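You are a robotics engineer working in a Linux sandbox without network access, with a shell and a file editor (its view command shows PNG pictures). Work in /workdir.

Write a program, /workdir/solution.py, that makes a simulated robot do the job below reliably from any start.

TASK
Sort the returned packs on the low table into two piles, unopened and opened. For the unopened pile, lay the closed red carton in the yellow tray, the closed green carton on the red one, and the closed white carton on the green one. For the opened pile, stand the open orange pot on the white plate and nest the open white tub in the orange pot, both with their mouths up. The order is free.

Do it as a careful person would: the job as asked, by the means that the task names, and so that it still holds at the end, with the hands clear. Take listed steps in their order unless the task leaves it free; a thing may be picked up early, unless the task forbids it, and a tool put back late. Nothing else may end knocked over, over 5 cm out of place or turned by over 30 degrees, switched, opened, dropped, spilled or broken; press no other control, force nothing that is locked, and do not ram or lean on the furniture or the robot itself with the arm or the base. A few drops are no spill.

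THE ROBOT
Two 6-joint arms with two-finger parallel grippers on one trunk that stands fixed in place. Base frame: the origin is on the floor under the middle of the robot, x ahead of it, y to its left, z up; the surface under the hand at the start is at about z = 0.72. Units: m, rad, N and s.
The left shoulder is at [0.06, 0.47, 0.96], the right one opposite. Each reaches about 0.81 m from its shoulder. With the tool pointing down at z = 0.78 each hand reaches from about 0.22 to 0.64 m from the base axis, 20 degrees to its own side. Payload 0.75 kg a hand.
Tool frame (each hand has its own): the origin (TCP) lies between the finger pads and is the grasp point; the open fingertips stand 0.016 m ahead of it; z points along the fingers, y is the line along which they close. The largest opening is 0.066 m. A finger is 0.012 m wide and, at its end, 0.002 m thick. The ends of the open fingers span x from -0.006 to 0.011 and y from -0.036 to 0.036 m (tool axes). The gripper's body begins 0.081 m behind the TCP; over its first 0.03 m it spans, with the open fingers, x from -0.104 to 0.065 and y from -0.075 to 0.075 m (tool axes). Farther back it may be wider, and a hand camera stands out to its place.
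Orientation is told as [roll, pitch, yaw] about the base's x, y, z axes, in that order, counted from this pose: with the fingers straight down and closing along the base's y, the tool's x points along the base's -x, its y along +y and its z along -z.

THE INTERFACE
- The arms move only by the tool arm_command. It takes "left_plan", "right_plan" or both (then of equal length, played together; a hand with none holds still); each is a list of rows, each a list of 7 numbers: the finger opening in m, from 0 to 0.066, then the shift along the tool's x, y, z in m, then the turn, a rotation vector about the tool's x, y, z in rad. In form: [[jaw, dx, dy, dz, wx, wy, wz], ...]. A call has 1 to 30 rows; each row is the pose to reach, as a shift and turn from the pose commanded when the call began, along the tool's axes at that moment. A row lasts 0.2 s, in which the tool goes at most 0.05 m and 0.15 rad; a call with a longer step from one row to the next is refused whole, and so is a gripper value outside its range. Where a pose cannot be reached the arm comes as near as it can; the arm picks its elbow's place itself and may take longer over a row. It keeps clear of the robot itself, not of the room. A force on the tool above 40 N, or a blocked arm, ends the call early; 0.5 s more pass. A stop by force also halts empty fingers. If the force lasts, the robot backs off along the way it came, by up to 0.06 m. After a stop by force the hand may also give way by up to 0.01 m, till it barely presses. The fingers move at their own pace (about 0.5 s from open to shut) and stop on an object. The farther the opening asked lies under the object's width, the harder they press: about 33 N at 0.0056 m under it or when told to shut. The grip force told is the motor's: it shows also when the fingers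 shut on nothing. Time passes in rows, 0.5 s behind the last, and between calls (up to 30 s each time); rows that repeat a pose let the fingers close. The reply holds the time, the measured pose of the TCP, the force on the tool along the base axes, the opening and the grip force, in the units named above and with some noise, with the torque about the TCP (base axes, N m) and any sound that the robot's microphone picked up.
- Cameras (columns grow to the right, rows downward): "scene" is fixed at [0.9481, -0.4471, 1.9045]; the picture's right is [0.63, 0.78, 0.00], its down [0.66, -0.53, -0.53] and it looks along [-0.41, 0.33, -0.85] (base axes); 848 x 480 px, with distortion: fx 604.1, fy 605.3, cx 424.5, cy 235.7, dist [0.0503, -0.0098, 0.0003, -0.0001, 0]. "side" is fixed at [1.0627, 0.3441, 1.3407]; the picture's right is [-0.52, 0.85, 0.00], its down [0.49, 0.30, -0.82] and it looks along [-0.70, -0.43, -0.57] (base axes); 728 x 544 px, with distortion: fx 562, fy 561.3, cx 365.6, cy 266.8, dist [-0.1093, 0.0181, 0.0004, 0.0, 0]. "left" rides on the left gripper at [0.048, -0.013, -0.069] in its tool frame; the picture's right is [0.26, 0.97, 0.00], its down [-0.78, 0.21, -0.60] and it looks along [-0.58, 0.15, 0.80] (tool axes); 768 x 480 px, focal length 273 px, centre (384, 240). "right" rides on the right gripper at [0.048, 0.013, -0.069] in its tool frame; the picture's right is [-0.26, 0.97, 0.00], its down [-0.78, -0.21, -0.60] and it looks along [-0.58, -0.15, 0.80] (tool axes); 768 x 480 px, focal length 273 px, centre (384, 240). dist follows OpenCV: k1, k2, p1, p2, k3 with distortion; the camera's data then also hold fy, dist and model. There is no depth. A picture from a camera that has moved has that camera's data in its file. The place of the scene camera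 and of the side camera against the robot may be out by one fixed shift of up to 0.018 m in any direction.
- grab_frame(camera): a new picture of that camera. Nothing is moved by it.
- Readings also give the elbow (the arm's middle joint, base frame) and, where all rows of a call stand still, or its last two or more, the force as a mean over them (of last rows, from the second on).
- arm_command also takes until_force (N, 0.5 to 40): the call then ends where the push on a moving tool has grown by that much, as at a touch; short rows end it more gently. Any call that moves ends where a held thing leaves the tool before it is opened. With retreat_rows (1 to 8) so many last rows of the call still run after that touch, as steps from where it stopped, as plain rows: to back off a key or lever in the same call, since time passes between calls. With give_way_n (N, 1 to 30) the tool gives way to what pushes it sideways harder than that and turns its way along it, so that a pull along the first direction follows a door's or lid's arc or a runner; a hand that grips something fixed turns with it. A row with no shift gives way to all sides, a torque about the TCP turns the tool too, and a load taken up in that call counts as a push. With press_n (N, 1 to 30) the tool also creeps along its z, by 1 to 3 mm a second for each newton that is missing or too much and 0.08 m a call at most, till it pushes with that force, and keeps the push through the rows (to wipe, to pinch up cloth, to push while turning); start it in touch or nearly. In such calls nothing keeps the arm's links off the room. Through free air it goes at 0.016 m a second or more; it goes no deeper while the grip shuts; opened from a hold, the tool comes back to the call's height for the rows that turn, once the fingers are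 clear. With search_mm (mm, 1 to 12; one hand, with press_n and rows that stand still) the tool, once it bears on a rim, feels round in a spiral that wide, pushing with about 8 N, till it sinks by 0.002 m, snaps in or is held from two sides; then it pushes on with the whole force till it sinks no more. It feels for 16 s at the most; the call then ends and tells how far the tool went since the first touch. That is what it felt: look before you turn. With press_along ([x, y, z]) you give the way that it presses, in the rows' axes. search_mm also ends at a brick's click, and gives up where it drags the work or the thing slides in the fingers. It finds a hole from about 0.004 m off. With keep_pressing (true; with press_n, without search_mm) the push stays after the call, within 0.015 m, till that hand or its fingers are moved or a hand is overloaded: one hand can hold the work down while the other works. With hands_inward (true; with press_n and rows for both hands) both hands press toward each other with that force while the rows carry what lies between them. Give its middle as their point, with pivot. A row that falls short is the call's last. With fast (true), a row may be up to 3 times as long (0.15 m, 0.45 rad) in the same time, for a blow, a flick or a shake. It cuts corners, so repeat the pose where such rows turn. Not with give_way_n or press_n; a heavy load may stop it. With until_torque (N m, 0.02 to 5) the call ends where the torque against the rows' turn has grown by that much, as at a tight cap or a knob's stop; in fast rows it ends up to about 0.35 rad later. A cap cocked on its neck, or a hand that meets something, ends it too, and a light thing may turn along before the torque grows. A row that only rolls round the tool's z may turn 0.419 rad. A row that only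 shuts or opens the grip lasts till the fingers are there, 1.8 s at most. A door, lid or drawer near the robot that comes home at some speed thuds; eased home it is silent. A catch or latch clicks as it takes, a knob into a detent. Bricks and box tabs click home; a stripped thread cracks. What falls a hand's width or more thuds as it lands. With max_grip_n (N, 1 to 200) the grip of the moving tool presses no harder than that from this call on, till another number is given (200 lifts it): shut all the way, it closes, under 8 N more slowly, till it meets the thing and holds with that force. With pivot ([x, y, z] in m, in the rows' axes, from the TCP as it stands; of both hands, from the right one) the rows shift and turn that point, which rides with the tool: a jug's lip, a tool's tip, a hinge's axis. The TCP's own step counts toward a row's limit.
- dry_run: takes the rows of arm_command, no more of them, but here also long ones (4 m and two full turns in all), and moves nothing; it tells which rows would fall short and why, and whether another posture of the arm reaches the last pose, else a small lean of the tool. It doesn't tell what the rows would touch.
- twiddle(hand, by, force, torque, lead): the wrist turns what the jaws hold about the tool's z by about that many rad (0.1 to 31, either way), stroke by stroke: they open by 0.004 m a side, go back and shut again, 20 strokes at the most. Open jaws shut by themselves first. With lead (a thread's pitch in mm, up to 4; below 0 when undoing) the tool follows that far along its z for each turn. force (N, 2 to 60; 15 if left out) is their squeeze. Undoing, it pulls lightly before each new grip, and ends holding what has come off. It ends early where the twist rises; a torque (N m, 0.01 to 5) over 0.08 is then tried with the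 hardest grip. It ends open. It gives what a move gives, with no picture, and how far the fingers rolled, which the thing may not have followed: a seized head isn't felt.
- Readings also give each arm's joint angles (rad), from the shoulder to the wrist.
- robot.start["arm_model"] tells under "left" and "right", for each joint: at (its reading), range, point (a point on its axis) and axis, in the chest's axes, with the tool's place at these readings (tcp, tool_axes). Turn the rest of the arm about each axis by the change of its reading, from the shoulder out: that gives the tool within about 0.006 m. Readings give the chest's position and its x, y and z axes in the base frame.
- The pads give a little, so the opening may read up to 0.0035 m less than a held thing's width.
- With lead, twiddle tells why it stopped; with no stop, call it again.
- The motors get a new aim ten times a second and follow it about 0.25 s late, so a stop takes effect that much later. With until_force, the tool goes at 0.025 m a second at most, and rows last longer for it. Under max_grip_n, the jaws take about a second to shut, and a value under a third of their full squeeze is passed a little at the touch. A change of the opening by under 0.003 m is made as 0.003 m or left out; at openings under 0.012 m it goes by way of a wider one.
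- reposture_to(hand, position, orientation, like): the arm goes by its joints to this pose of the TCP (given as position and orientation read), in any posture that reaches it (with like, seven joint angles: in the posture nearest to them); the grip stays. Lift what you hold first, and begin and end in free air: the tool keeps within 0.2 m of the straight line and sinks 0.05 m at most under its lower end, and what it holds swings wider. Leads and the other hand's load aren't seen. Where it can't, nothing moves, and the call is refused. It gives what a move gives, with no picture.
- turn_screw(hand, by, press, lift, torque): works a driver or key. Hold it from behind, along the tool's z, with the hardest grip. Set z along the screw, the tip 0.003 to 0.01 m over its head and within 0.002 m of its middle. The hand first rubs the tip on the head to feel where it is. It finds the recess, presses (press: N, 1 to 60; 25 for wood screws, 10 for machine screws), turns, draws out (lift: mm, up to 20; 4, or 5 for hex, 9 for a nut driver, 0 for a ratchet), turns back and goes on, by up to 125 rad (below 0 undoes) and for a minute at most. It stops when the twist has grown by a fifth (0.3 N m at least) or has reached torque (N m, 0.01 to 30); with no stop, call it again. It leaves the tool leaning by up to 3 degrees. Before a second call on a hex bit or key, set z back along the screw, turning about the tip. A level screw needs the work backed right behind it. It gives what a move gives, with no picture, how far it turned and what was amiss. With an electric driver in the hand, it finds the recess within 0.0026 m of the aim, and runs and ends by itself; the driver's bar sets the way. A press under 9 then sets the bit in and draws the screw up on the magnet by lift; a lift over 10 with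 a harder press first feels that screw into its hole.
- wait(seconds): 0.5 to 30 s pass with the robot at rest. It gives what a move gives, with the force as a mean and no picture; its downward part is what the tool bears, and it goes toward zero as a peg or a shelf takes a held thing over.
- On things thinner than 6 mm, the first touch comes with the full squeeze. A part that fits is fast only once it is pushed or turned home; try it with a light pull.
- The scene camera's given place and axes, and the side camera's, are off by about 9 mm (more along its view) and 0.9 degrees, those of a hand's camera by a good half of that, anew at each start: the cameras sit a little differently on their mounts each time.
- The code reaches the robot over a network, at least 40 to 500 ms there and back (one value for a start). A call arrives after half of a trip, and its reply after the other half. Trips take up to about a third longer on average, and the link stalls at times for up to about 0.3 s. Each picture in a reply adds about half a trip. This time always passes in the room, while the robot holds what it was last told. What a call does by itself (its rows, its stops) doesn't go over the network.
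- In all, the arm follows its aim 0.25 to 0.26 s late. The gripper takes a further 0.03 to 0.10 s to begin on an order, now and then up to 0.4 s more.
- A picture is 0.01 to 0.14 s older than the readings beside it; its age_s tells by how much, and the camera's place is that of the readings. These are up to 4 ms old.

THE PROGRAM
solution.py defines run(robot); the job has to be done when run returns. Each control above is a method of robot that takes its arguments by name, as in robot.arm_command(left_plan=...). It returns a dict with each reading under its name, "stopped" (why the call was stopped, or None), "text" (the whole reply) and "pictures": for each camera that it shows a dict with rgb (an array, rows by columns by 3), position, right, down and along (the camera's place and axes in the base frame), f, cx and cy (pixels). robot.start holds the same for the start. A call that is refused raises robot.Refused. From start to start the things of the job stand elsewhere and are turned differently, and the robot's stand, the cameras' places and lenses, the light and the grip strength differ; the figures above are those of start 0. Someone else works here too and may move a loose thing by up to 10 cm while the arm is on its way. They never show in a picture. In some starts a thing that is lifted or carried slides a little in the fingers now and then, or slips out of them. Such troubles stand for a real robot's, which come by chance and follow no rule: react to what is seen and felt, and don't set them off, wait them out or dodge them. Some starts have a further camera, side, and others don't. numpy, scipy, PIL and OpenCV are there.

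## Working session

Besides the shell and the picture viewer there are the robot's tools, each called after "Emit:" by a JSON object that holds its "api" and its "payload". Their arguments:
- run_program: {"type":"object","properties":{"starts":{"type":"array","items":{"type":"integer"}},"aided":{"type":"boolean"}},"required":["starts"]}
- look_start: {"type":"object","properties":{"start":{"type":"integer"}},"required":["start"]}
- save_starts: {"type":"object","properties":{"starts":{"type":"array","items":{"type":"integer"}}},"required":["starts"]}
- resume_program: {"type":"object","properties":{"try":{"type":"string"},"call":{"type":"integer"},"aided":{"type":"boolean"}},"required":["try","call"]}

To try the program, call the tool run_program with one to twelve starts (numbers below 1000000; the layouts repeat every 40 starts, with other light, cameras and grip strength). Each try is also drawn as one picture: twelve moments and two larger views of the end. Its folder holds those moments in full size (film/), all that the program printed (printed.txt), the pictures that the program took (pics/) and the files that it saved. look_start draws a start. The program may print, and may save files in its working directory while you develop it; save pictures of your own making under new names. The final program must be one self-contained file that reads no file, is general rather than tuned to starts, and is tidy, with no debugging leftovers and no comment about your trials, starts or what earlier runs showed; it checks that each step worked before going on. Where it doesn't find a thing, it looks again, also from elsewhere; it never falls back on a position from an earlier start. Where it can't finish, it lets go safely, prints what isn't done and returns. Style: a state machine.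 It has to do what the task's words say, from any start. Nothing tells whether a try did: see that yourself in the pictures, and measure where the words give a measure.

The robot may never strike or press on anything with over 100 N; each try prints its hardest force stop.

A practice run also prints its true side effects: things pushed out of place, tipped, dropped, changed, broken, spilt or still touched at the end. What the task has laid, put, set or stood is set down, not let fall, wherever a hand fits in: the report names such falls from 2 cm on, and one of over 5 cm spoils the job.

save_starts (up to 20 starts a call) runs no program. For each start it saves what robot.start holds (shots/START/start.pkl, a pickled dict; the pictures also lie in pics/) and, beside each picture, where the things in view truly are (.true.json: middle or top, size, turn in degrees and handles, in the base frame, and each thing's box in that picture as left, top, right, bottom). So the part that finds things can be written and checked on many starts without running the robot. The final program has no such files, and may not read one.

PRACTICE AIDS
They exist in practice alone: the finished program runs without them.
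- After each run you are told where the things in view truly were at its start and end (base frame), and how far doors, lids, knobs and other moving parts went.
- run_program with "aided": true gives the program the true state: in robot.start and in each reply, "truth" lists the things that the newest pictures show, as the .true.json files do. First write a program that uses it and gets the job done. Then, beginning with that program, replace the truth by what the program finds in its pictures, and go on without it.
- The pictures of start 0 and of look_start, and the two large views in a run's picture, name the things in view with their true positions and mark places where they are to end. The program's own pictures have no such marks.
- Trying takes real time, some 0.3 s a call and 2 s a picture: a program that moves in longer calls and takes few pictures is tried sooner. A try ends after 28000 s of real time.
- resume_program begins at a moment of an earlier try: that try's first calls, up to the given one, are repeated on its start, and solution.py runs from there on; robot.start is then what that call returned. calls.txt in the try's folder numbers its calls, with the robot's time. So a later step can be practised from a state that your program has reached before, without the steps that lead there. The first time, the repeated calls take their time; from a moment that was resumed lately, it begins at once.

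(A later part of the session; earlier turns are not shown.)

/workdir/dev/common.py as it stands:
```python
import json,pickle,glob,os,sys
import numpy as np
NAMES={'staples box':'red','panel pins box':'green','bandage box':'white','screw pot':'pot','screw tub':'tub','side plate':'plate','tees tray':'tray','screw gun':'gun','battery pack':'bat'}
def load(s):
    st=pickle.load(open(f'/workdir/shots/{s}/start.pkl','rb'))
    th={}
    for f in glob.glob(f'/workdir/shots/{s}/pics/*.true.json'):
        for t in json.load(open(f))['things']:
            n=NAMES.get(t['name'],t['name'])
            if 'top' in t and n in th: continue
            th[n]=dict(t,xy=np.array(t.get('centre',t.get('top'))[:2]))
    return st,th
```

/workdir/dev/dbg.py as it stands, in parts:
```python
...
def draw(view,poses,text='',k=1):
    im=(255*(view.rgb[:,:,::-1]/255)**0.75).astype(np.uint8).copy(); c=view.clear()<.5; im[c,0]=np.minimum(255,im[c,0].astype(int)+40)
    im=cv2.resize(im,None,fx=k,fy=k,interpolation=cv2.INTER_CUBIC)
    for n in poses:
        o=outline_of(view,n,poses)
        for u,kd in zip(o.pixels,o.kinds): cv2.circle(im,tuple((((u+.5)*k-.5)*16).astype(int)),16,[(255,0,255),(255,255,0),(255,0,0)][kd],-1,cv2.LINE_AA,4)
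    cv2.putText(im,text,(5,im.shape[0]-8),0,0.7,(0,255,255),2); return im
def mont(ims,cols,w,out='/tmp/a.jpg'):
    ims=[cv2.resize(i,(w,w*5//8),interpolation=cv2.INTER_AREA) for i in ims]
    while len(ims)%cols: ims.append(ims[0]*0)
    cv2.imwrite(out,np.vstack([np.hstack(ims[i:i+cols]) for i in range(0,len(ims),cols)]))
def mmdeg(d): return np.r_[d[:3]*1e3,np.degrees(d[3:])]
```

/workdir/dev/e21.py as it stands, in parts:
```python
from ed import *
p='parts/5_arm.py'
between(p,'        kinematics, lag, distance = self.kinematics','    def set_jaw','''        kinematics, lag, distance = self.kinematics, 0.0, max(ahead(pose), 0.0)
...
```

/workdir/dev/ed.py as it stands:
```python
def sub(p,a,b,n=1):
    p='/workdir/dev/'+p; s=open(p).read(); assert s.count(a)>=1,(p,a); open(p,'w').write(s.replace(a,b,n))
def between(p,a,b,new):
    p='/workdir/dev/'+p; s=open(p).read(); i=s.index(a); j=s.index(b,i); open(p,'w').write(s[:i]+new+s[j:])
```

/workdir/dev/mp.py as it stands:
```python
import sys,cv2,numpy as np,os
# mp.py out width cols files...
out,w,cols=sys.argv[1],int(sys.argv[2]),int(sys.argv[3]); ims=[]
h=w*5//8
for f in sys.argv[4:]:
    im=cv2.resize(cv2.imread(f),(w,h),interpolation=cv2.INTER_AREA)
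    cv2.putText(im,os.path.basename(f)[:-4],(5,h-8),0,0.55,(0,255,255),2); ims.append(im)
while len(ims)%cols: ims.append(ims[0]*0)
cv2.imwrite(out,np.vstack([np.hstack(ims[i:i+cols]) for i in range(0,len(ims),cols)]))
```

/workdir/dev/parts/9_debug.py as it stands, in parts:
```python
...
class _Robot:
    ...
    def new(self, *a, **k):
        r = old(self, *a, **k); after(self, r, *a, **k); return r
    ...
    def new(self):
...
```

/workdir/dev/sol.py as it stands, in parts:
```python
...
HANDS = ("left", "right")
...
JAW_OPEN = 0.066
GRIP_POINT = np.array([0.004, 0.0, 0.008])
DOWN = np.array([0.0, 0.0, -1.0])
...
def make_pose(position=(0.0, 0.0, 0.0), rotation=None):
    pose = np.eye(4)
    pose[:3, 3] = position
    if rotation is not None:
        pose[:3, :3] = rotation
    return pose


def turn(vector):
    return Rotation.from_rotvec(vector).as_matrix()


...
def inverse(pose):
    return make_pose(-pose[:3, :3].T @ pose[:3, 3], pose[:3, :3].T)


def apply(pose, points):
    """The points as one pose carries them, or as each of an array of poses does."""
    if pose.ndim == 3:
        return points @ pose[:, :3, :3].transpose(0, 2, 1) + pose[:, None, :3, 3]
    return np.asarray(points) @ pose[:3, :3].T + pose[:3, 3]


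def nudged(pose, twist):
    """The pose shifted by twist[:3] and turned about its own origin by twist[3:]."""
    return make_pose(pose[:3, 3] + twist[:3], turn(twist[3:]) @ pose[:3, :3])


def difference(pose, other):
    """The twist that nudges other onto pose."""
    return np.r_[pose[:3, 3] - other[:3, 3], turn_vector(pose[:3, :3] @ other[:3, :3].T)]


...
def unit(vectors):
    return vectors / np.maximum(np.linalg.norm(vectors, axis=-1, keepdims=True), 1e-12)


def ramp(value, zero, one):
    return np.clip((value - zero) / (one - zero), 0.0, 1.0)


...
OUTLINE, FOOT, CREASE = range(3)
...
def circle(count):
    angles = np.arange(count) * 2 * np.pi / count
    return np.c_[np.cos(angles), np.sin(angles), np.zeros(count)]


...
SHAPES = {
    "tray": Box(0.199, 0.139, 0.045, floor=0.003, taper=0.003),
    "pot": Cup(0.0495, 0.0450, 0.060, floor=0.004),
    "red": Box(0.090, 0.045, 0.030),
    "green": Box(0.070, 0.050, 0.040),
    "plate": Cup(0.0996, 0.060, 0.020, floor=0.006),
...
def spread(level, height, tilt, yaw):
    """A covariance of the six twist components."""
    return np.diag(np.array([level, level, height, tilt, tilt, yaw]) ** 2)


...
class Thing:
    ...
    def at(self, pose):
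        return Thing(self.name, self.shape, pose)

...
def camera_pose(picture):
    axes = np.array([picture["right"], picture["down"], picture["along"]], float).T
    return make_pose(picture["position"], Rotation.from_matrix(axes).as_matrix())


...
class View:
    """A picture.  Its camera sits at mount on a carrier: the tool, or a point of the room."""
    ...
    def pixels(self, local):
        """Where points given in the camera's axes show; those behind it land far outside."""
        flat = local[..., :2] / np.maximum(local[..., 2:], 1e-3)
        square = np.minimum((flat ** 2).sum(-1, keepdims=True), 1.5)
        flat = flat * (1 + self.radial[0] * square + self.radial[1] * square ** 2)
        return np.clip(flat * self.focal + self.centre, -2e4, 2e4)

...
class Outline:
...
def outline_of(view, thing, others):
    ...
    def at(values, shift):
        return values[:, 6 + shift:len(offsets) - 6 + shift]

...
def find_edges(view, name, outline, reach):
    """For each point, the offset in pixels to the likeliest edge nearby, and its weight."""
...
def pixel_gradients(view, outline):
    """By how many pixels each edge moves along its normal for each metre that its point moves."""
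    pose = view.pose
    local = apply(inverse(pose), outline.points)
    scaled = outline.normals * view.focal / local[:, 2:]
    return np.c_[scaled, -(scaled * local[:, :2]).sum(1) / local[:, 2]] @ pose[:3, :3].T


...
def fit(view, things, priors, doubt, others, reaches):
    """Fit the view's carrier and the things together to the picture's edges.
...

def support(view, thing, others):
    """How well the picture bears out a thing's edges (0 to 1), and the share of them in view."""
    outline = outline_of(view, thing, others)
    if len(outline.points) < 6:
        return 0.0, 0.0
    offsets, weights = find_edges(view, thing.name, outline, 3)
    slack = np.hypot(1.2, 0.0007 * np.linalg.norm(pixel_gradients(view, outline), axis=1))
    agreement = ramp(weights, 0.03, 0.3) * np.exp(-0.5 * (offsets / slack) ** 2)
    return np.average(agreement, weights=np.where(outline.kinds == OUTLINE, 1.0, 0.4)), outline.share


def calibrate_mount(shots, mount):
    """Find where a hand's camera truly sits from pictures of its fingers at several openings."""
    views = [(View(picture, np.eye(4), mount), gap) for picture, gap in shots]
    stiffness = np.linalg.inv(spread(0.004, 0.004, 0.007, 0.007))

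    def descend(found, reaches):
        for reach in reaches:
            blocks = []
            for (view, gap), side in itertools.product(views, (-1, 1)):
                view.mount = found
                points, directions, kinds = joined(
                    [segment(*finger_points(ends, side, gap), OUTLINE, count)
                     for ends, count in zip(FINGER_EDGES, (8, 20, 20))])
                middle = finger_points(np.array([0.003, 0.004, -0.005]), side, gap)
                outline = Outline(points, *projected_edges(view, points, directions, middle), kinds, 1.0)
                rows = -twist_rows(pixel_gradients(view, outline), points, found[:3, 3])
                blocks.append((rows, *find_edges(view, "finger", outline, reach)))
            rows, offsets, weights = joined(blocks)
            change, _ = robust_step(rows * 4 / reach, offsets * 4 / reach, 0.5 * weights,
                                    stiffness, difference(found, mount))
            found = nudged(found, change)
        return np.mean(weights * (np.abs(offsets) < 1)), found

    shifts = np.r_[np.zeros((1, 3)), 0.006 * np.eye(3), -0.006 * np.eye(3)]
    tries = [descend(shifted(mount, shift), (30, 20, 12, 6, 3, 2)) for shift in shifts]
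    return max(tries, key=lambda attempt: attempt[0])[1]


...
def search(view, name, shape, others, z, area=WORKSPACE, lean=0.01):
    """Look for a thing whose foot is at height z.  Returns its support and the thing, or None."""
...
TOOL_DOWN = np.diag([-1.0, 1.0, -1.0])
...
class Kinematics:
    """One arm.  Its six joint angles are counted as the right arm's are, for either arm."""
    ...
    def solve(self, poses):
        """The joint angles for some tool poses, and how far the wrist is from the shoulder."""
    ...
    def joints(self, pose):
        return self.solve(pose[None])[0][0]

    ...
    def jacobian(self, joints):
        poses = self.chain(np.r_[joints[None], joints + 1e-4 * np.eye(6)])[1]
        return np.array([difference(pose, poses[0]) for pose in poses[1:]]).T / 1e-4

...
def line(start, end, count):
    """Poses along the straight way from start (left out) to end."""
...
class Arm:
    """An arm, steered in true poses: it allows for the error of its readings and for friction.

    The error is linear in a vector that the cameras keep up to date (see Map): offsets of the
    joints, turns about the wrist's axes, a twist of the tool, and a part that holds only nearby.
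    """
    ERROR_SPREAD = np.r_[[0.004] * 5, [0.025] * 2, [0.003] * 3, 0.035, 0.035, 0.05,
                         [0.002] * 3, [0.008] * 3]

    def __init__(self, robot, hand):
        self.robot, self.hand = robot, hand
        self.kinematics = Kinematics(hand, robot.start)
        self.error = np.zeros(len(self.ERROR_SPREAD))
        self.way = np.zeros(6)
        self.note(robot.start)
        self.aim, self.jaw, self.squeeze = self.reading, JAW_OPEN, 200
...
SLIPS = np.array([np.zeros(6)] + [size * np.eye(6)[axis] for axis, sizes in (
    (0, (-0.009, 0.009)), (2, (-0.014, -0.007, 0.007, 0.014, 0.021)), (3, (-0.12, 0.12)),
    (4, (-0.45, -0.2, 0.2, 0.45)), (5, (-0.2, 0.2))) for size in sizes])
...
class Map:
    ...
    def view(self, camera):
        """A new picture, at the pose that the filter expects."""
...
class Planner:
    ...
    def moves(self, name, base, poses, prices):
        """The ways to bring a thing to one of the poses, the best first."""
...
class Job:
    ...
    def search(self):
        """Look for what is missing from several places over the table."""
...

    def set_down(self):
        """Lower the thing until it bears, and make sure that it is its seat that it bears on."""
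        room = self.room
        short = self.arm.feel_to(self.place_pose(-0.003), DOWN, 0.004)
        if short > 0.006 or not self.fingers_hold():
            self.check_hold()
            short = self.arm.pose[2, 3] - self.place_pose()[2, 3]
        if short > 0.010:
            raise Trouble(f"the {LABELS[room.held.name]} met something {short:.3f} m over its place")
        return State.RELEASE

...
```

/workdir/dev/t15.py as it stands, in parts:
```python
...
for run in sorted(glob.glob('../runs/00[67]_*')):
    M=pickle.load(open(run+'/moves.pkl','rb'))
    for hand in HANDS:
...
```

```bash
cd /workdir/dev; R=../runs/009_start11; S=../runs/009_start19; python mp.py /tmp/m.png 480 3 $R/dbg_014.jpg $R/dbg_015.jpg $R/dbg_017.jpg $S/dbg_119.jpg $S/dbg_122.jpg $S/dbg_128.jpg; awk -F'[][ ]+' '$2>=22 && $2<=41' $R/log.txt | grep -v "jaw\|left:" | cut -c1-150 | head -20; awk -F'[][ ]+' '$2>=360 && $2<=368' $S/log.txt | cut -c1-150
```

```text
[ 22 36s]   #9 right: tra 0.08/1.0 pot 0.04/1.0[0,-1,0] red 0.32/0.5[3,0,0] gre 0.12/0.6[1,1,0] pla 0.14/1.0 tub 0.12/1.0[-1,2,1] whi 0.16/1.0[3,-2,0]
[ 22 36s]   drill (array([352.8, 397.9]), 93)
[ 22 36s] CHOOSE (real 117)
[ 22 36s] APPROACH (real 118) err [ 2.6  3.5 -2.9 -0.8 -4.5  0.8]
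[ 25 46s]   #10 right: tra 0.15/0.5[2,-5,0] pot 0.06/1.0[0,-1,0] red 0.16/0.8[3,0,0] gre 0.10/0.9[1,1,0] pla 0.04/0.9[-2,-2,0] tub 0.23/0.2[-1,2,1]
[ 27 48s]   #11 right: tra 0.05/0.4[2,-5,0] pot 0.05/0.8[0,-1,0] red 0.13/0.8[3,0,0] gre 0.27/0.7[1,1,0] pla 0.06/0.8[-2,-2,0]
[ 28 48s]   #12 scene: tra 0.85/1.0[3,-5,0] pot 0.83/1.0[0,-1,0] red 0.95/1.0[3,-1,0] gre 0.87/1.0[1,1,-1] pla 0.99/1.0[-2,-2,0] tub 0.88/0.7[-1,2,1] 
[ 29 52s]   settle off 2.2
[ 30 52s]   #13 right: tra 0.05/0.3[3,-5,0] pot 0.06/0.7[0,-1,0] red 0.16/0.4[3,-1,0] gre 0.33/0.5[1,1,-1] pla 0.07/0.3[-2,-2,0]
[ 31 52s]   #14 scene: tra 0.83/1.0[3,-5,0] pot 0.79/0.9[0,-1,0] red 0.94/1.0[3,-1,0] gre 0.87/1.0[1,1,-1] pla 0.99/1.0[-2,-2,0] tub 0.89/0.6[-1,2,1] 
[ 31 52s] GRASP (real 161) err [ 2.5  2.6 -2.7 -1.  -5.6  1.5]
[ 40 63s]   feel short -0.2 left [-0.6 -0.5 -0.2  0.1  0.2 -0.1]
[ 41 63s]   #15 right: tra 0.03/0.3[3,-5,0] pot 0.04/0.4[0,-1,0] red 0.00/0.2[3,-1,0] pla 0.05/0.2[-2,-2,0]
[360 601s]   via [496.9 241.8 789.8] off [-0.4 -0.  -0.9]
[361 601s]   #115 left: tra 0.84/0.4[-2,0,-1] gre 0.41/0.5[-1,0,0] whi* 0.88/0.6[1,-2,0]
[361 601s]   held 0.88 gap 0.0381 vs plan [ 1.   1.3  0.1 -0.4 -0.4 -0.4] tilt 0.6
[361 601s] CARRY (real 1266) err [-2.   0.1 -2.   0.9 -1.1 -3.4]
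[362 601s]   #116 left: tra 0.89/0.4[-2,0,-1] gre 0.40/0.5[-1,0,0] whi* 0.86/0.6[1,-2,0]
[363 601s]   #117 scene: tra 0.79/0.9[-1,1,-1] pla 0.98/0.9[-1,0,0] pot 0.83/0.8[0,-1,2] tub 0.71/0.7[-2,-1,0] red 0.71/0.8[0,-1,0] gre 0.83/1.0[-1,-1
[364 607s]   via [517.7 185.8 788.9] off [0.5 2.1 1.2]
[365 610s]   via [610.5 174.  870.5] off [1.9 1.3 4.5]
[366 610s]   #118 left: tra 0.91/0.2[0,1,-1] pla 0.87/0.4[-2,1,0] pot 0.95/0.2[0,0,2] red 0.42/0.3[0,0,0] gre 0.61/0.5[-1,-1,0] whi* 0.83/0.6[1,-2,1]
[367 614s]   via [675.9 167.3 864.5] off [ 1.3 -0.   2.9]
[367 614s] ALIGN (real 1288) err [-2.4 -3.6 -0.3  2.8 -0.7 -2.5]
[368 614s]   #119 left: tra 0.94/0.3[-1,1,-1] pla 0.93/0.3[-2,1,0] gre 0.76/0.1[-1,-1,0] whi* 0.74/0.7[0,1,-1]
[368 614s]   held 0.74 gap 0.0381 vs plan [ 2.1  1.   0.6  0.5 10.3  0.1] tilt 10.1
```

View /tmp/m.png

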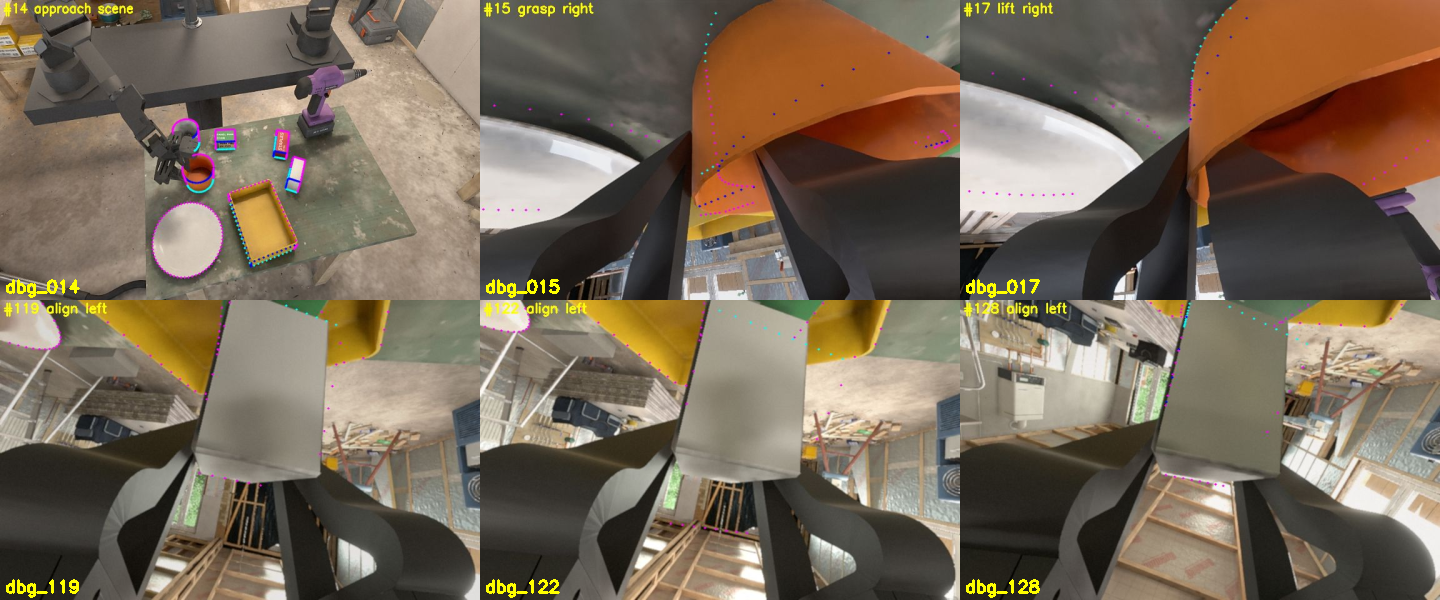

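```bash
cd /workdir/dev; R=../runs/009_start11; head -22 $R/log.txt | grep -v "jaw\|find" | cut -c1-200; ls $R/pics | head -12 | tr '\n' ' '; head -12 $R/calls.txt | cut -c1-140; python mp.py /tmp/m.png 720 2 $R/dbg_004.jpg $R/dbg_009.jpg
```

```text
[  2 0s] SURVEY (real 2)
[ 13 12s]   #1 scene: 
[ 13 12s]   #2 scene: tra 0.79/1.0 pot 0.84/1.0[-6,-17,,0] red 0.95/1.0[-5,-17,,0] gre 0.87/1.0[-4,-16,,0] pla 0.99/1.0 tub 0.90/1.0[-7,-16,,0] whi 0.95/1.0[-5,-17,,0]
[ 14 12s]   #3 left: tra 0.65/0.6 pot 0.87/0.7[8,-4,0] red 0.93/1.0[10,-3,0] pla 0.72/0.2 whi 0.87/1.0[10,-4,0]
[ 15 12s]   #4 right: tra 0.74/0.5 pot 0.80/1.0[-1,-3,0] red 0.85/1.0[4,-2,0] gre 0.82/1.0[1,0,0] pla 0.97/1.0 tub 0.93/1.0[-2,1,0] whi 0.82/0.5[3,-4,0]
[ 16 12s]   #5 side: tra 0.71/1.0 pot 0.83/1.0[-1,-2,0] red 0.85/1.0[3,-2,0] gre 0.81/1.0[1,0,0] pla 0.96/1.0 tub 0.91/1.0[-1,0,0] whi 0.92/1.0[2,-4,0]
[ 16 12s]   drill (array([356.4, 393.9]), 92)
[ 16 12s] REVIEW (real 82)
[ 19 36s]   #6 scene: tra 0.83/1.0 pot 0.84/1.0[-1,-2,0] red 0.95/1.0[3,-2,0] gre 0.87/1.0[1,0,0] pla 0.99/1.0 tub 0.90/1.0[-1,0,1] whi 0.96/1.0[2,-4,0]
[ 20 36s]   #7 side: tra 0.75/1.0 pot 0.84/1.0[-1,-2,0] red 0.83/1.0[3,-2,0] gre 0.82/1.0[1,0,0] pla 0.97/1.0 tub 0.90/1.0[-1,0,1] whi 0.92/1.0[2,-4,0]
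[ 21 36s]   #8 left: tra 0.75/1.0 pot 0.86/1.0[0,-1,0] gre 0.74/0.9[1,1,0] pla 0.67/1.0 tub 0.00/0.0[-1,2,1] whi 0.89/0.9[3,-2,0]
000_left.json 000_left.png 000_right.json 000_right.png 000_scene.json 000_scene.png 000_side.json 000_side.png 001_left.json 001_left.png 002_right.json 002_right.png 1 0.2 s grab_frame
2 0.5 s grab_frame
3 0.8 s grab_frame
4 2.7 s arm_command
5 4.2 s arm_command
6 4.3 s grab_frame
7 6.5 s arm_command
8 6.6 s grab_frame
9 8.0 s arm_command
10 9.3 s arm_command
11 9.5 s grab_frame
12 11.6 s arm_command
```

View /tmp/m.png

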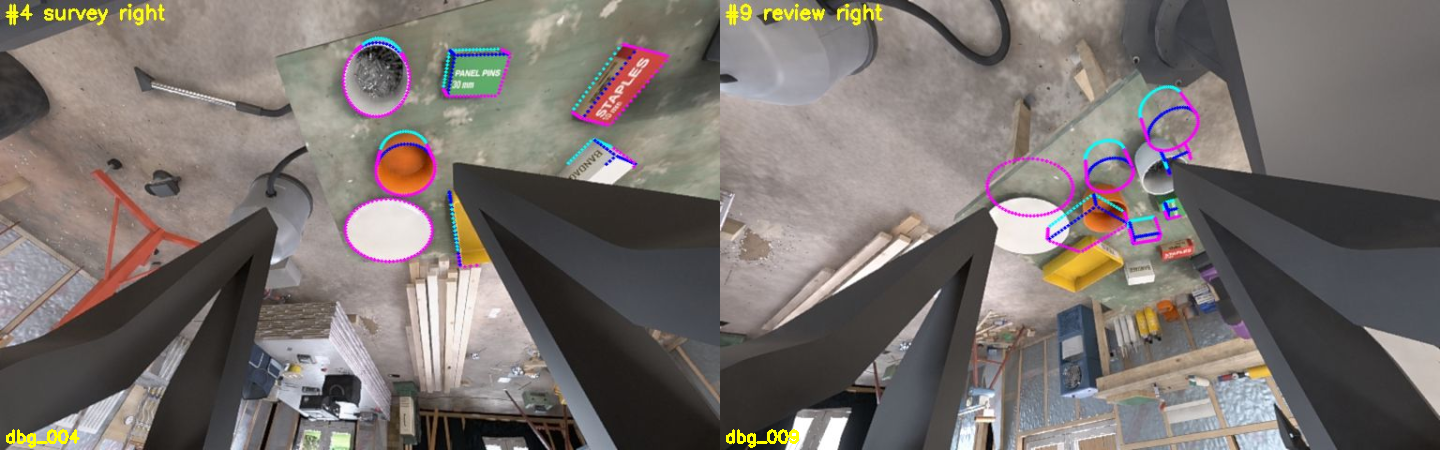

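```bash
cd /workdir/dev; cat > t16.py <<'E'
import sys, glob, pickle, numpy as np
from sol import *
from common import load
st,_=load(0)
K={h:Kinematics(h,st) for h in HANDS}
rows=[]
for run in sorted(glob.glob('../runs/00[6789]_*')):
    M=pickle.load(open(run+'/moves.pkl','rb'))
    for hand in HANDS:
        k=K[hand]; ms=[m for m in M if m[2]==hand]; seen=False; last=None
        for i,m in enumerate(ms):
            first=m[1]!=last; last=m[1]
            rd,pose=m[5],m[6]
            if first and m[1]=='review' and not seen:
                seen=True; tag='survey'
                # estimate made at the survey posture, same error vector: use posture of previous move
                rd0=ms[i-1][5]
            elif first and m[1] in('grasp','set_down'): tag=m[1]; rd0=rd
            else: continue
            q=k.joints(rd); J=k.jacobian(q); d=difference(pose,rd)
            e=np.linalg.solve(J[3:,3:],d[3:])
            q0=k.joints(rd0); J0=k.jacobian(q0)
            tq=[np.cross(rd0[:3,2],DOWN)@J0[3:,j] for j in (3,4,5)]; tx=[np.cross(rd0[:3,0],DOWN)@J0[3:,j] for j in (3,4,5)]
            rows.append((run[8:],hand,tag,*np.degrees(e),*tq,*tx,*q0))
pickle.dump(rows,open('t16.pkl','wb'))
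import cv2
keys=sorted({r[:2] for r in rows}); keys=[k for k in keys if sum(r[:2]==k for r in rows)>4][:48]
im=np.full((6*150,8*180,3),255,np.uint8)
for n,key in enumerate(keys):
    ox,oy=n%8*180+90,n//8*150+75
    cv2.line(im,(ox-85,oy),(ox+85,oy),(200,200,200)); cv2.line(im,(ox,oy-70),(ox,oy+70),(200,200,200)); cv2.putText(im,key[0][9:]+key[1][0],(ox-85,oy-55),0,.45,(0,0,0))
    for r in rows:
        if r[:2]==key:
            cv2.circle(im,(int(ox+r[7]*110),int(oy-r[4]*8)),3,{'survey':(0,160,0),'grasp':(255,0,0),'set_down':(0,0,255)}[r[2]],-1)
            cv2.circle(im,(int(ox+r[6]*110),int(oy-r[3]*8)),3,(120,120,120),1)
cv2.imwrite('/tmp/m.png',im)
E
export OMP_NUM_THREADS=1; python t16.py
```

```text
(no output)
```

View /tmp/m.png

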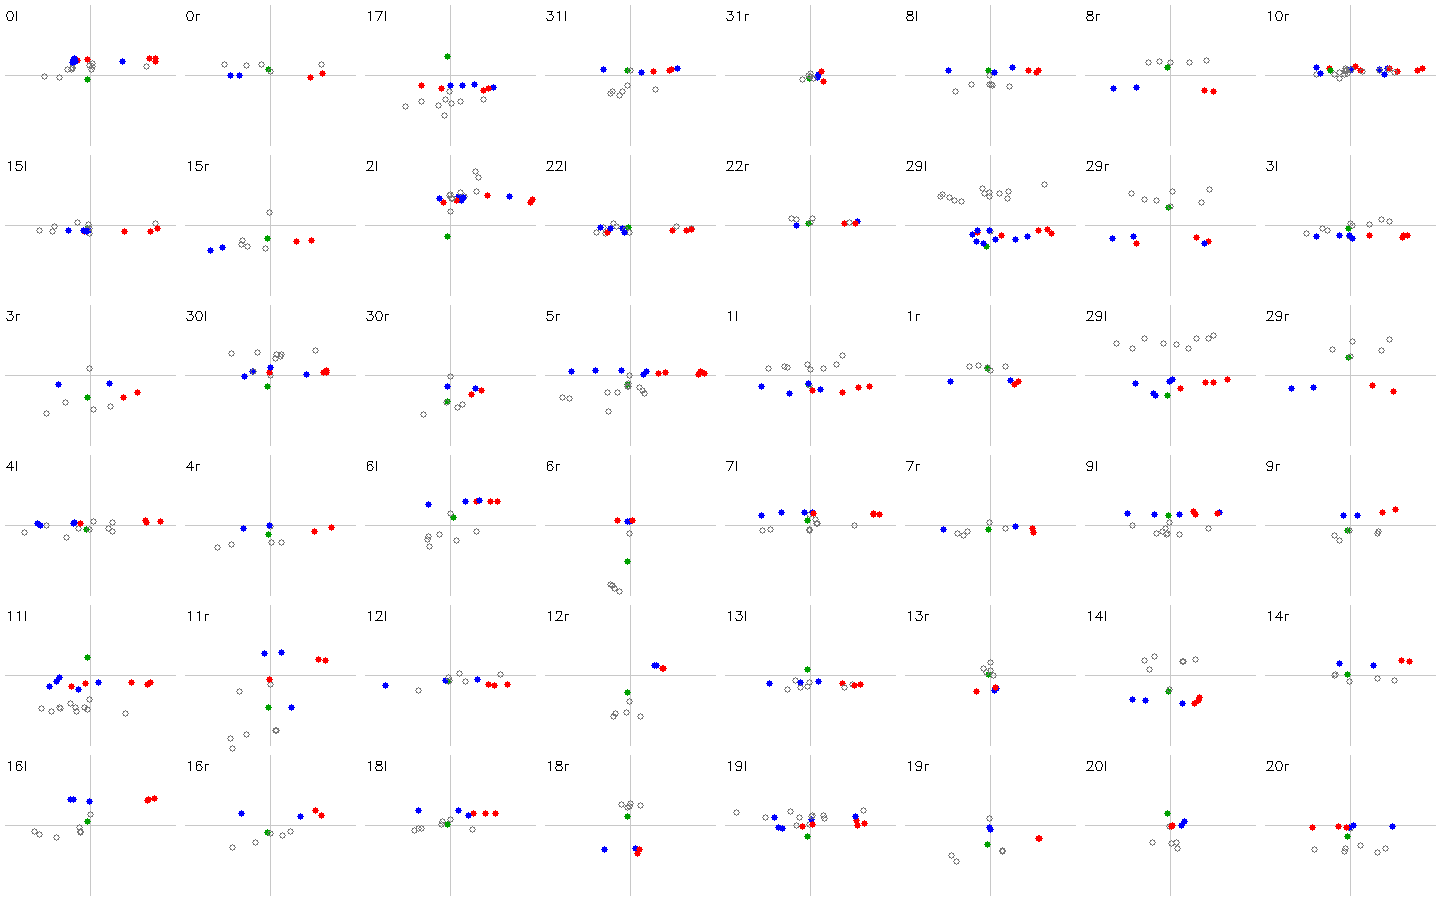

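```bash
cd /workdir/dev; cat > t17.py <<'E'
import sys, glob, pickle, re, numpy as np
from sol import *
from common import load
st,_=load(0)
K={h:Kinematics(h,st) for h in HANDS}; X=[]
for run in sorted(glob.glob('../runs/00[6789]_*')):
    M=pickle.load(open(run+'/moves.pkl','rb'))
    for hand in HANDS:
        k=K[hand]; A=[];B=[]; last=None
        for m in [m for m in M if m[2]==hand]:
            first=m[1]!=last; last=m[1]
            if first and m[1] in('grasp','set_down','approach'):
                J=k.jacobian(k.joints(m[5])); A.append(np.c_[J[3:,3:5],m[5][:3,:3]]); B.append(difference(m[6],m[5])[3:])
        if len(A)>=9:
            A,B=np.concatenate(A[1:]),np.concatenate(B[1:]); x=np.linalg.solve(A.T@A+0.02*np.eye(5),A.T@B); X.append(np.r_[x,np.std(A@x-B)])
X=np.array(X); np.set_printoptions(precision=3,suppress=True); print(len(X),np.sqrt((X**2).mean(0)),np.abs(X).max(0))
# best hand support in approach/grasp views
lo=[]
for run in sorted(glob.glob('../runs/00[6789]_*')):
    state=None
    for l in open(run+'/log.txt'):
        m=re.search(r'\] ([A-Z_]+) \(real',l)
        if m: state=m.group(1)
        m=re.search(r'MOVE (\w+)->\w+ (\w+)',l)
        if m: name,hand=m.group(1)[:3],m.group(2)
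        if state=='APPROACH' and f' {hand}:' in l:
            v={n:(float(a),float(b)) for n,a,b in re.findall(r'(\w\w\w)\*? ([\d.]+)/([\d.]+)',l)}
            if v.get(name,(0,0))[0]<.62: lo.append(f"{run[8:11]}_{run[17:]}{re.search('#[0-9]+',l).group()} {name} {v.get(name,(0,0))[0]} {max([a for a,b in v.values() if b>=.2]+[0])}")
print('; '.join(lo))
E
export OMP_NUM_THREADS=1; python t17.py
```

```text
33 [0.047 0.027 0.004 0.005 0.046 0.007] [0.127 0.056 0.009 0.012 0.15  0.034]
007_10#44 red 0.02 0.95; 007_29#47 red 0.01 0.9; 007_3#47 red 0.03 0.81; 007_30#12 pot 0.0 0.82; 008_29#42 red 0.02 0.96; 008_4#90 whi 0.06 0.89; 008_6#84 whi 0.1 0.92; 008_9#45 red 0.03 0.88; 009_11#10 pot 0.06 0.23; 009_11#11 pot 0.05 0.27; 009_11#13 pot 0.06 0.33; 009_11#87 gre 0.51 0.77; 009_11#89 gre 0.42 0.42; 009_12#12 pot 0.02 0.98; 009_14#12 pot 0.08 0.91; 009_16#11 pot 0.07 0.97; 009_20#43 red 0.1 0.1; 009_21#55 red 0.08 0.85; 009_23#11 pot 0.1 0.91
```

```bash
cd /workdir/dev; cp sol.py sol_009.py; cat common.py dbg.py | head -60; cat > e23.py <<'E'
from ed import *
p='parts/5_arm.py'
sub(p,'''[[0.004] * 5, [0.025] * 2, [0.003] * 3, 0.035, 0.035, 0.05,
                         [0.002] * 3, [0.008] * 3]''','''[[0.004] * 5, 0.06, 0.04, [0.003] * 3, 0.01, 0.01, 0.06, [0.002] * 3, [0.008] * 3]''')
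p='parts/2_view.py'
between(p,'def support(view','def calibrate_mount','''def agreement(view, thing, others):
    """A thing's outline, and for each of its points how well the picture bears it out and its say."""
    outline = outline_of(view, thing, others)
    if len(outline.points) < 6:
        return None
    offsets, weights = find_edges(view, thing.name, outline, 3)
    slack = np.hypot(1.2, 0.0007 * np.linalg.norm(pixel_gradients(view, outline), axis=1))
    borne = ramp(weights, 0.03, 0.3) * np.exp(-0.5 * (offsets / slack) ** 2)
    return outline, borne, np.where(outline.kinds == OUTLINE, 1.0, 0.4)


def support(view, thing, others):
    """How well the picture bears out a thing's edges (0 to 1), and the share of them in view."""
    found = agreement(view, thing, others)
    return (np.average(found[1], weights=found[2]), found[0].share) if found else (0.0, 0.0)


def explained(view, thing, others):
    """How much edge a pose of a thing explains, less what it predicts in vain; no edge counts twice."""
    found = agreement(view, thing, others)
    if not found:
        return 0.0
    outline, borne, say = found
    size = 0.003 * np.linalg.norm(pixel_gradients(view, outline), axis=1).mean()
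    crowd = np.exp(-0.5 * ((outline.pixels[:, None] - outline.pixels) ** 2).sum(-1) / size ** 2).sum(1)
    return (say * (borne - 0.35) / crowd).sum()


''')
E
python e23.py; ./build.sh debug; ls ../runs/009_start19/pics | sed -n '9,20p' | tr '\n' ' '
```

```text
import json,pickle,glob,os,sys
import numpy as np
NAMES={'staples box':'red','panel pins box':'green','bandage box':'white','screw pot':'pot','screw tub':'tub','side plate':'plate','tees tray':'tray','screw gun':'gun','battery pack':'bat'}
def load(s):
    st=pickle.load(open(f'/workdir/shots/{s}/start.pkl','rb'))
    th={}
    for f in glob.glob(f'/workdir/shots/{s}/pics/*.true.json'):
        for t in json.load(open(f))['things']:
            n=NAMES.get(t['name'],t['name'])
            if 'top' in t and n in th: continue
            th[n]=dict(t,xy=np.array(t.get('centre',t.get('top'))[:2]))
    return st,th
from common import *
from sol import *
np.set_printoptions(precision=1,suppress=True,linewidth=220)
R0=np.diag([-1.,1,-1])
def rpose(r,h): return make_pose(r[h+'_position'],Rotation.from_euler('xyz',r[h+'_orientation']).as_matrix()@R0)
def tposes(th): return {n:Thing(n,SHAPES[n],upright(*th[n]['xy'],0.72,np.radians(th[n]['yaw']+(90 if n=='tray' else 0)))) for n in SHAPES if n in th}
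def draw(view,poses,text='',k=1):
    im=(255*(view.rgb[:,:,::-1]/255)**0.75).astype(np.uint8).copy(); c=view.clear()<.5; im[c,0]=np.minimum(255,im[c,0].astype(int)+40)
    im=cv2.resize(im,None,fx=k,fy=k,interpolation=cv2.INTER_CUBIC)
    for n in poses:
        o=outline_of(view,n,poses)
        for u,kd in zip(o.pixels,o.kinds): cv2.circle(im,tuple((((u+.5)*k-.5)*16).astype(int)),16,[(255,0,255),(255,255,0),(255,0,0)][kd],-1,cv2.LINE_AA,4)
    cv2.putText(im,text,(5,im.shape[0]-8),0,0.7,(0,255,255),2); return im
def mont(ims,cols,w,out='/tmp/a.jpg'):
    ims=[cv2.resize(i,(w,w*5//8),interpolation=cv2.INTER_AREA) for i in ims]
    while len(ims)%cols: ims.append(ims[0]*0)
    cv2.imwrite(out,np.vstack([np.hstack(ims[i:i+cols]) for i in range(0,len(ims),cols)]))
def mmdeg(d): return np.r_[d[:3]*1e3,np.degrees(d[3:])]
001_left.json 001_left.png 002_right.json 002_right.png 003_left.json 003_left.png 006_left.json 006_left.png 009_right.json 009_right.png 012_right.json 012_right.png 
```

```bash
cd /workdir/dev; cat > t18.py <<'E'
# collect in-hand pictures of runs with the planned grip
from dbg import *
import re
from PIL import Image
def pic(run,call,cam):
    f=f'{run}/pics/{call:03d}_{cam}'; j=json.load(open(f+'.json')); j['rgb']=np.array(Image.open(f+'.png')); return j
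if __name__=='__main__':
  out=[]
  for run in sorted(glob.glob('../runs/00[89]_*')):
    M=pickle.load(open(run+'/moves.pkl','rb')); mounts={}
    for hand in HANDS:
        calls=sorted(int(os.path.basename(f)[:3]) for f in glob.glob(f'{run}/pics/0[01]?_{hand}.png'))
        a,b=pic(run,calls[2],hand),pic(run,calls[3],hand); m=[m for m in M if m[2]==hand and m[0]<calls[3]][-1]
        mounts[hand]=calibrate_mount([(a,JAW_OPEN),(b,m[7])],inverse(m[5])@camera_pose(b))
    for l in open(run+'/log.txt'):
        m=re.search(r'MOVE (\w+)->\w+ (\w+) lean .* at \[(.*?)\]',l)
        if m: name,hand=m.group(1,2); at=np.array([float(x) for x in m.group(3).split()])/1e3; seq=None
        m=re.search(r'\[ *(\d+) .*held ([\d.]+) gap ([\d.]+) vs plan \[(.*)\]',l)
        if m:
            call=int(m.group(1))
            if seq is None:
                R=[x for x in M if x[0]<call and x[1]=='grasp'][-1][6][:3,:3]; y=unit(R[:,1]*[1,1,0]); ax=np.c_[np.cross(y,[0,0,1]),y,[0,0,1]]
                lean=np.arctan2((ax.T@R)[0,2],-(ax.T@R)[2,2]); lean=np.radians(5)*np.round(lean/np.radians(5)); sh=SHAPES[name]; c=[]
                for sg in (-1,1):
                    fl=(sh.radius-sh.foot_radius)/sh.height if sh.is_round else 0
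                    pl=make_pose((0,sg*np.hypot(*at[:2]),at[2]),turn([-sg*fl,0,0])) if sh.is_round else make_pose((sg*at[0],0,at[2]))
                    c.append(inverse(pl@make_pose(rotation=turn([0,-lean,0])@TOOL_DOWN)@make_pose(-GRIP_POINT)))
                v=View(pic(run,call,hand),np.eye(4),mounts[hand],float(m.group(3))); D=block_diag(spread(1e-5,1e-5,1e-5,1e-5),spread(.004,.004,.1,.1))
                c.sort(key=lambda p:-explained(v,fit(v,[Thing(name,sh,p)],[np.eye(4),p],D,[],(20,12,7,4,2))[0][0],[]))
                seq=dict(run=run,name=name,hand=hand,mount=mounts[hand],plan=c[0],pics=[]); out.append(seq)
            seq['pics'].append((call,float(m.group(3)),float(m.group(2)),[float(x) for x in m.group(4).split()]))
  pickle.dump(out,open('held.pkl','wb')); print(len(out))
E
cat > t19.py <<'E'
from t18 import *
S=pickle.load(open('held.pkl','rb')); S=S[int(sys.argv[1])::2]; ims=[]
D=block_diag(spread(1e-5,1e-5,1e-5,1e-5),spread(.004,.004,.1,.1)); I=np.eye(4)
for s in S:
    held=Thing(s['name'],SHAPES[s['name']],s['plan']); line=''; odd=False; new=[]
    for call,gap,sup,old in s['pics']:
        v=View(pic(s['run'],call,s['hand']),I,s['mount'],gap); C=[]
        for k,(slip,reaches) in enumerate([(SLIPS[0],(5,4,3,2))]+[(x,(32,20,12,7,4,2)) for x in SLIPS]):
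            v.carrier=I; p=nudged(make_pose(GRIP_POINT),slip)@make_pose(-GRIP_POINT)@held.pose
            (t,),_=fit(v,[held.at(p)],[I,p],D,[],reaches); C.append((explained(v,t,[]),k,t))
        e,k,t=max(C,key=lambda c:c[0]*(1 if c[1]==0 else .85)); jump=np.linalg.norm(apply(t.pose,t.shape.hull)-apply(held.pose,t.shape.hull),axis=1).max()*1e3
        far=[c[0] for c in C if np.linalg.norm(apply(t.pose,t.shape.hull)-apply(c[2].pose,t.shape.hull),axis=1).max()>.009]
        held=t; d=mmdeg(difference(inverse(t.pose),inverse(s['plan']))); rn,ro=np.abs(d[3:]).max(),np.abs(old[3:]).max()
        line+=f' [{call}] e{e:.1f}/{C[0][0]:.1f}/{max(far+[0]):.1f} j{jump:.0f} r{rn:.0f}({ro:.0f})'
        if abs(rn-ro)>5 or max(far+[0])>.9*e: odd=True; new.append(draw(v,[t],f"{s['run'][-7:]} {call}"))
    if odd: print(s['run'][8:],s['name'],line,flush=True); ims+=new
pickle.dump(ims,open(f'/tmp/ims{sys.argv[1]}.pkl','wb'))
E
export OMP_NUM_THREADS=1 OPENBLAS_NUM_THREADS=1; timeout 200 python t18.py && (timeout 370 python t19.py 0 > /tmp/a.txt 2>&1 & timeout 370 python t19.py 1 > /tmp/b.txt 2>&1; wait; cat /tmp/a.txt /tmp/b.txt)
```

```text
Traceback (most recent call last):
  File "/workdir/dev/t18.py", line 28, in <module>
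    v=View(pic(run,call,hand),np.eye(4),mounts[hand],float(m.group(3))); D=block_diag(spread(1e-5,1e-5,1e-5,1e-5),spread(.004,.004,.1,.1))
           ~~~^^^^^^^^^^^^^^^
  File "/workdir/dev/t18.py", line 6, in pic
    f=f'{run}/pics/{call:03d}_{cam}'; j=json.load(open(f+'.json')); j['rgb']=np.array(Image.open(f+'.png')); return j
                                                  ~~~~^^^^^^^^^^^
FileNotFoundError: [Errno 2] No such file or directory: '../runs/008_start1/pics/041_right.json'
```

```bash
cd /workdir/dev; ls ../runs/008_start1/pics/*.png | wc -l; ls ../runs/008_start1/pics/*.png | xargs -n1 basename | tr '\n' ' ' | cut -c1-900; echo; grep -c grab ../runs/008_start1/calls.txt; grep -n grab ../runs/008_start1/calls.txt | cut -d: -f1 | tr '\n' ' ' | cut -c1-300; echo; grep "#" ../runs/008_start1/log.txt | cut -c1-24 | head -24 | tr '\n' ' '
```

```text
107
000_left.png 000_right.png 000_scene.png 000_side.png 001_left.png 002_right.png 003_left.png 006_left.png 009_right.png 012_right.png 015_scene.png 016_left.png 018_right.png 019_side.png 023_scene.png 024_side.png 025_left.png 026_right.png 030_right.png 033_right.png 035_right.png 046_right.png 049_right.png 050_right.png 054_right.png 057_right.png 058_right.png 059_scene.png 077_right.png 080_scene.png 081_side.png 082_left.png 083_right.png 087_right.png 089_right.png 092_right.png 102_right.png 106_right.png 107_right.png 108_scene.png 112_right.png 114_right.png 115_right.png 116_scene.png 144_right.png 147_scene.png 148_side.png 149_left.png 150_right.png 155_left.png 157_left.png 159_left.png 170_left.png 174_left.png 175_left.png 176_scene.png 182_left.png 184_left.png 185_left.png 211_left.png 215_scene.png 216_side.png 217_left.png 218_right.png 221_left.png 224_left.png 226

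103
1 2 3 6 8 11 13 14 15 16 19 20 21 22 25 27 29 38 41 42 45 47 48 49 64 66 67 68 69 72 74 76 85 88 89 90 93 95 96 97 122 124 125 126 127 131 133 135 145 148 149 150 155 157 158 182 185 186 187 188 191 193 195 205 209 210 211 215 217 218 219 234 236 237 238 239 242 244 246 255 258 259 260 262 274 277 2

[ 13 12s]   #1 scene:  [ 13 12s]   #2 scene: tr [ 14 12s]   #3 left: tra [ 15 12s]   #4 right: tr [ 16 12s]   #5 side: tra [ 19 39s]   #6 scene: tr [ 20 39s]   #7 side: tra [ 21 39s]   #8 left: tra [ 22 39s]   #9 right: tr [ 25 52s]   #10 right: t [ 27 54s]   #11 right: t [ 29 56s]   #12 right: t [ 38 67s]   #13 right: t [ 41 71s]   #14 right: r [ 42 71s]   #15 right: r [ 45 77s]   #16 right: t [ 47 79s]   #17 right: p [ 48 79s]   #18 right: p [ 49 79s]   #19 scene: t [ 64 100s]   #20 right:  [ 66 105s]   #21 scene:  [ 67 105s]   #22 side: t [ 68 105s]   #23 left: t [ 69 105s]   #24 right:  
```

```bash
cd /workdir/dev; python - <<'E'
from ed import *
between('t18.py','def pic(','if __name__','''def grabs(run):
    calls=[int(l.split()[0]) for l in open(run+'/calls.txt') if 'grab_frame' in l]
    files=sorted((f for f in glob.glob(run+'/pics/*.png') if '/000_' not in f),key=lambda f:int(os.path.basename(f).split('_')[0]))
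    return dict(zip(calls,[f[:-4] for f in files]))
def pic(run,call,cam=''):
    f=grabs(run)[call]; assert f.endswith(cam),(f,call,cam); j=json.load(open(f+'.json')); j['rgb']=np.array(Image.open(f+'.png')); return j
''')
between('t18.py',"        calls=sorted(int(os","        a,b=pic","        calls=[c for c,f in grabs(run).items() if f.endswith(hand)]; calls=[0]+calls\n")
E
export OMP_NUM_THREADS=1 OPENBLAS_NUM_THREADS=1; timeout 200 python t18.py && (timeout 370 python t19.py 0 > /tmp/a.txt 2>&1 & timeout 370 python t19.py 1 > /tmp/b.txt 2>&1; wait; cat /tmp/a.txt /tmp/b.txt)
```

```text
103
008_start29 pot  [43] e11.1/-2.0/7.1 j12 r5(5) [49] e11.0/11.0/10.6 j1 r4(4)
008_start9 pot  [43] e8.5/-1.9/8.0 j6 r2(2) [49] e8.4/2.8/2.5 j5 r4(4) [53] e8.4/8.4/4.0 j0 r4(4)
009_start11 pot  [45] e0.1/-2.8/0.0 j14 r8(22) [50] e2.2/-0.0/2.1 j12 r10(26) [52] e2.9/1.6/2.1 j11 r10(27)
009_start18 pot  [42] e7.4/7.4/6.9 j4 r2(2) [48] e7.5/7.5/2.0 j2 r2(2)
009_start19 green  [304] e10.9/10.9/5.9 j3 r0(0) [313] e9.4/9.4/6.3 j0 r1(11) [317] e10.7/10.7/6.2 j2 r1(11) [320] e10.9/10.9/6.1 j0 r1(11)
009_start20 pot  [43] e12.3/9.9/11.1 j4 r0(1) [50] e10.9/10.9/3.5 j0 r0(2)
009_start21 tub  [92] e10.8/2.7/10.2 j6 r3(2) [99] e10.8/10.8/3.0 j2 r3(2) [102] e10.8/10.8/3.5 j0 r3(2)
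008_start1 tub  [88] e12.1/12.1/11.9 j3 r1(1) [95] e11.6/11.6/9.1 j2 r1(1)
008_start29 tub  [91] e10.5/1.2/6.4 j5 r1(0) [99] e10.0/3.4/9.5 j7 r2(2)
008_start6 pot  [42] e2.3/0.5/1.4 j9 r1(1) [49] e1.6/1.3/1.3 j16 r9(8) [53] e1.5/1.5/1.7 j1 r10(8) [57] e1.7/1.7/1.7 j0 r10(8)
008_start7 tub  [93] e6.9/4.6/6.6 j7 r5(2) [101] e6.1/5.0/5.9 j8 r7(2)
009_start13 pot  [41] e5.8/2.3/3.2 j2 r0(0) [47] e5.0/5.0/3.1 j1 r0(11) [51] e5.2/5.2/1.7 j0 r0(12) [55] e5.3/5.3/2.1 j0 r1(12)
009_start19 white  [361] e9.7/9.7/4.1 j2 r1(0) [368] e7.9/7.9/4.8 j1 r1(10) [372] e7.7/7.7/4.2 j0 r1(31) [376] e7.8/7.8/5.6 j3 r1(30) [380] e8.3/8.3/6.4 j1 r1(42) [392] e9.2/9.2/5.1 j1 r1(29) [396] e8.9/8.9/6.3 j2 r1(26) [408] e8.1/8.1/7.3 j3 r2(22)
009_start20 tub  [95] e9.6/9.6/10.8 j2 r1(1) [102] e10.5/10.5/9.3 j1 r1(1)
009_start21 pot  [42] e11.2/-2.7/11.1 j6 r1(1) [49] e11.3/11.3/7.5 j0 r1(1)
009_start24 tub  [96] e9.4/4.4/8.5 j3 r0(0) [102] e9.3/9.3/3.1 j1 r1(1)
009_start25 pot  [42] e10.9/10.9/10.9 j4 r2(1) [47] e11.9/11.9/2.6 j1 r2(1)
```

```bash
cd /workdir/dev; python - <<'E'
from dbg import *
ims=pickle.load(open('/tmp/ims0.pkl','rb')); b=pickle.load(open('/tmp/ims1.pkl','rb'))
mont([ims[5],ims[7],b[4],b[5],b[8],b[10]],3,520,'/tmp/m.png')
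E
```

```text
(no output)
```

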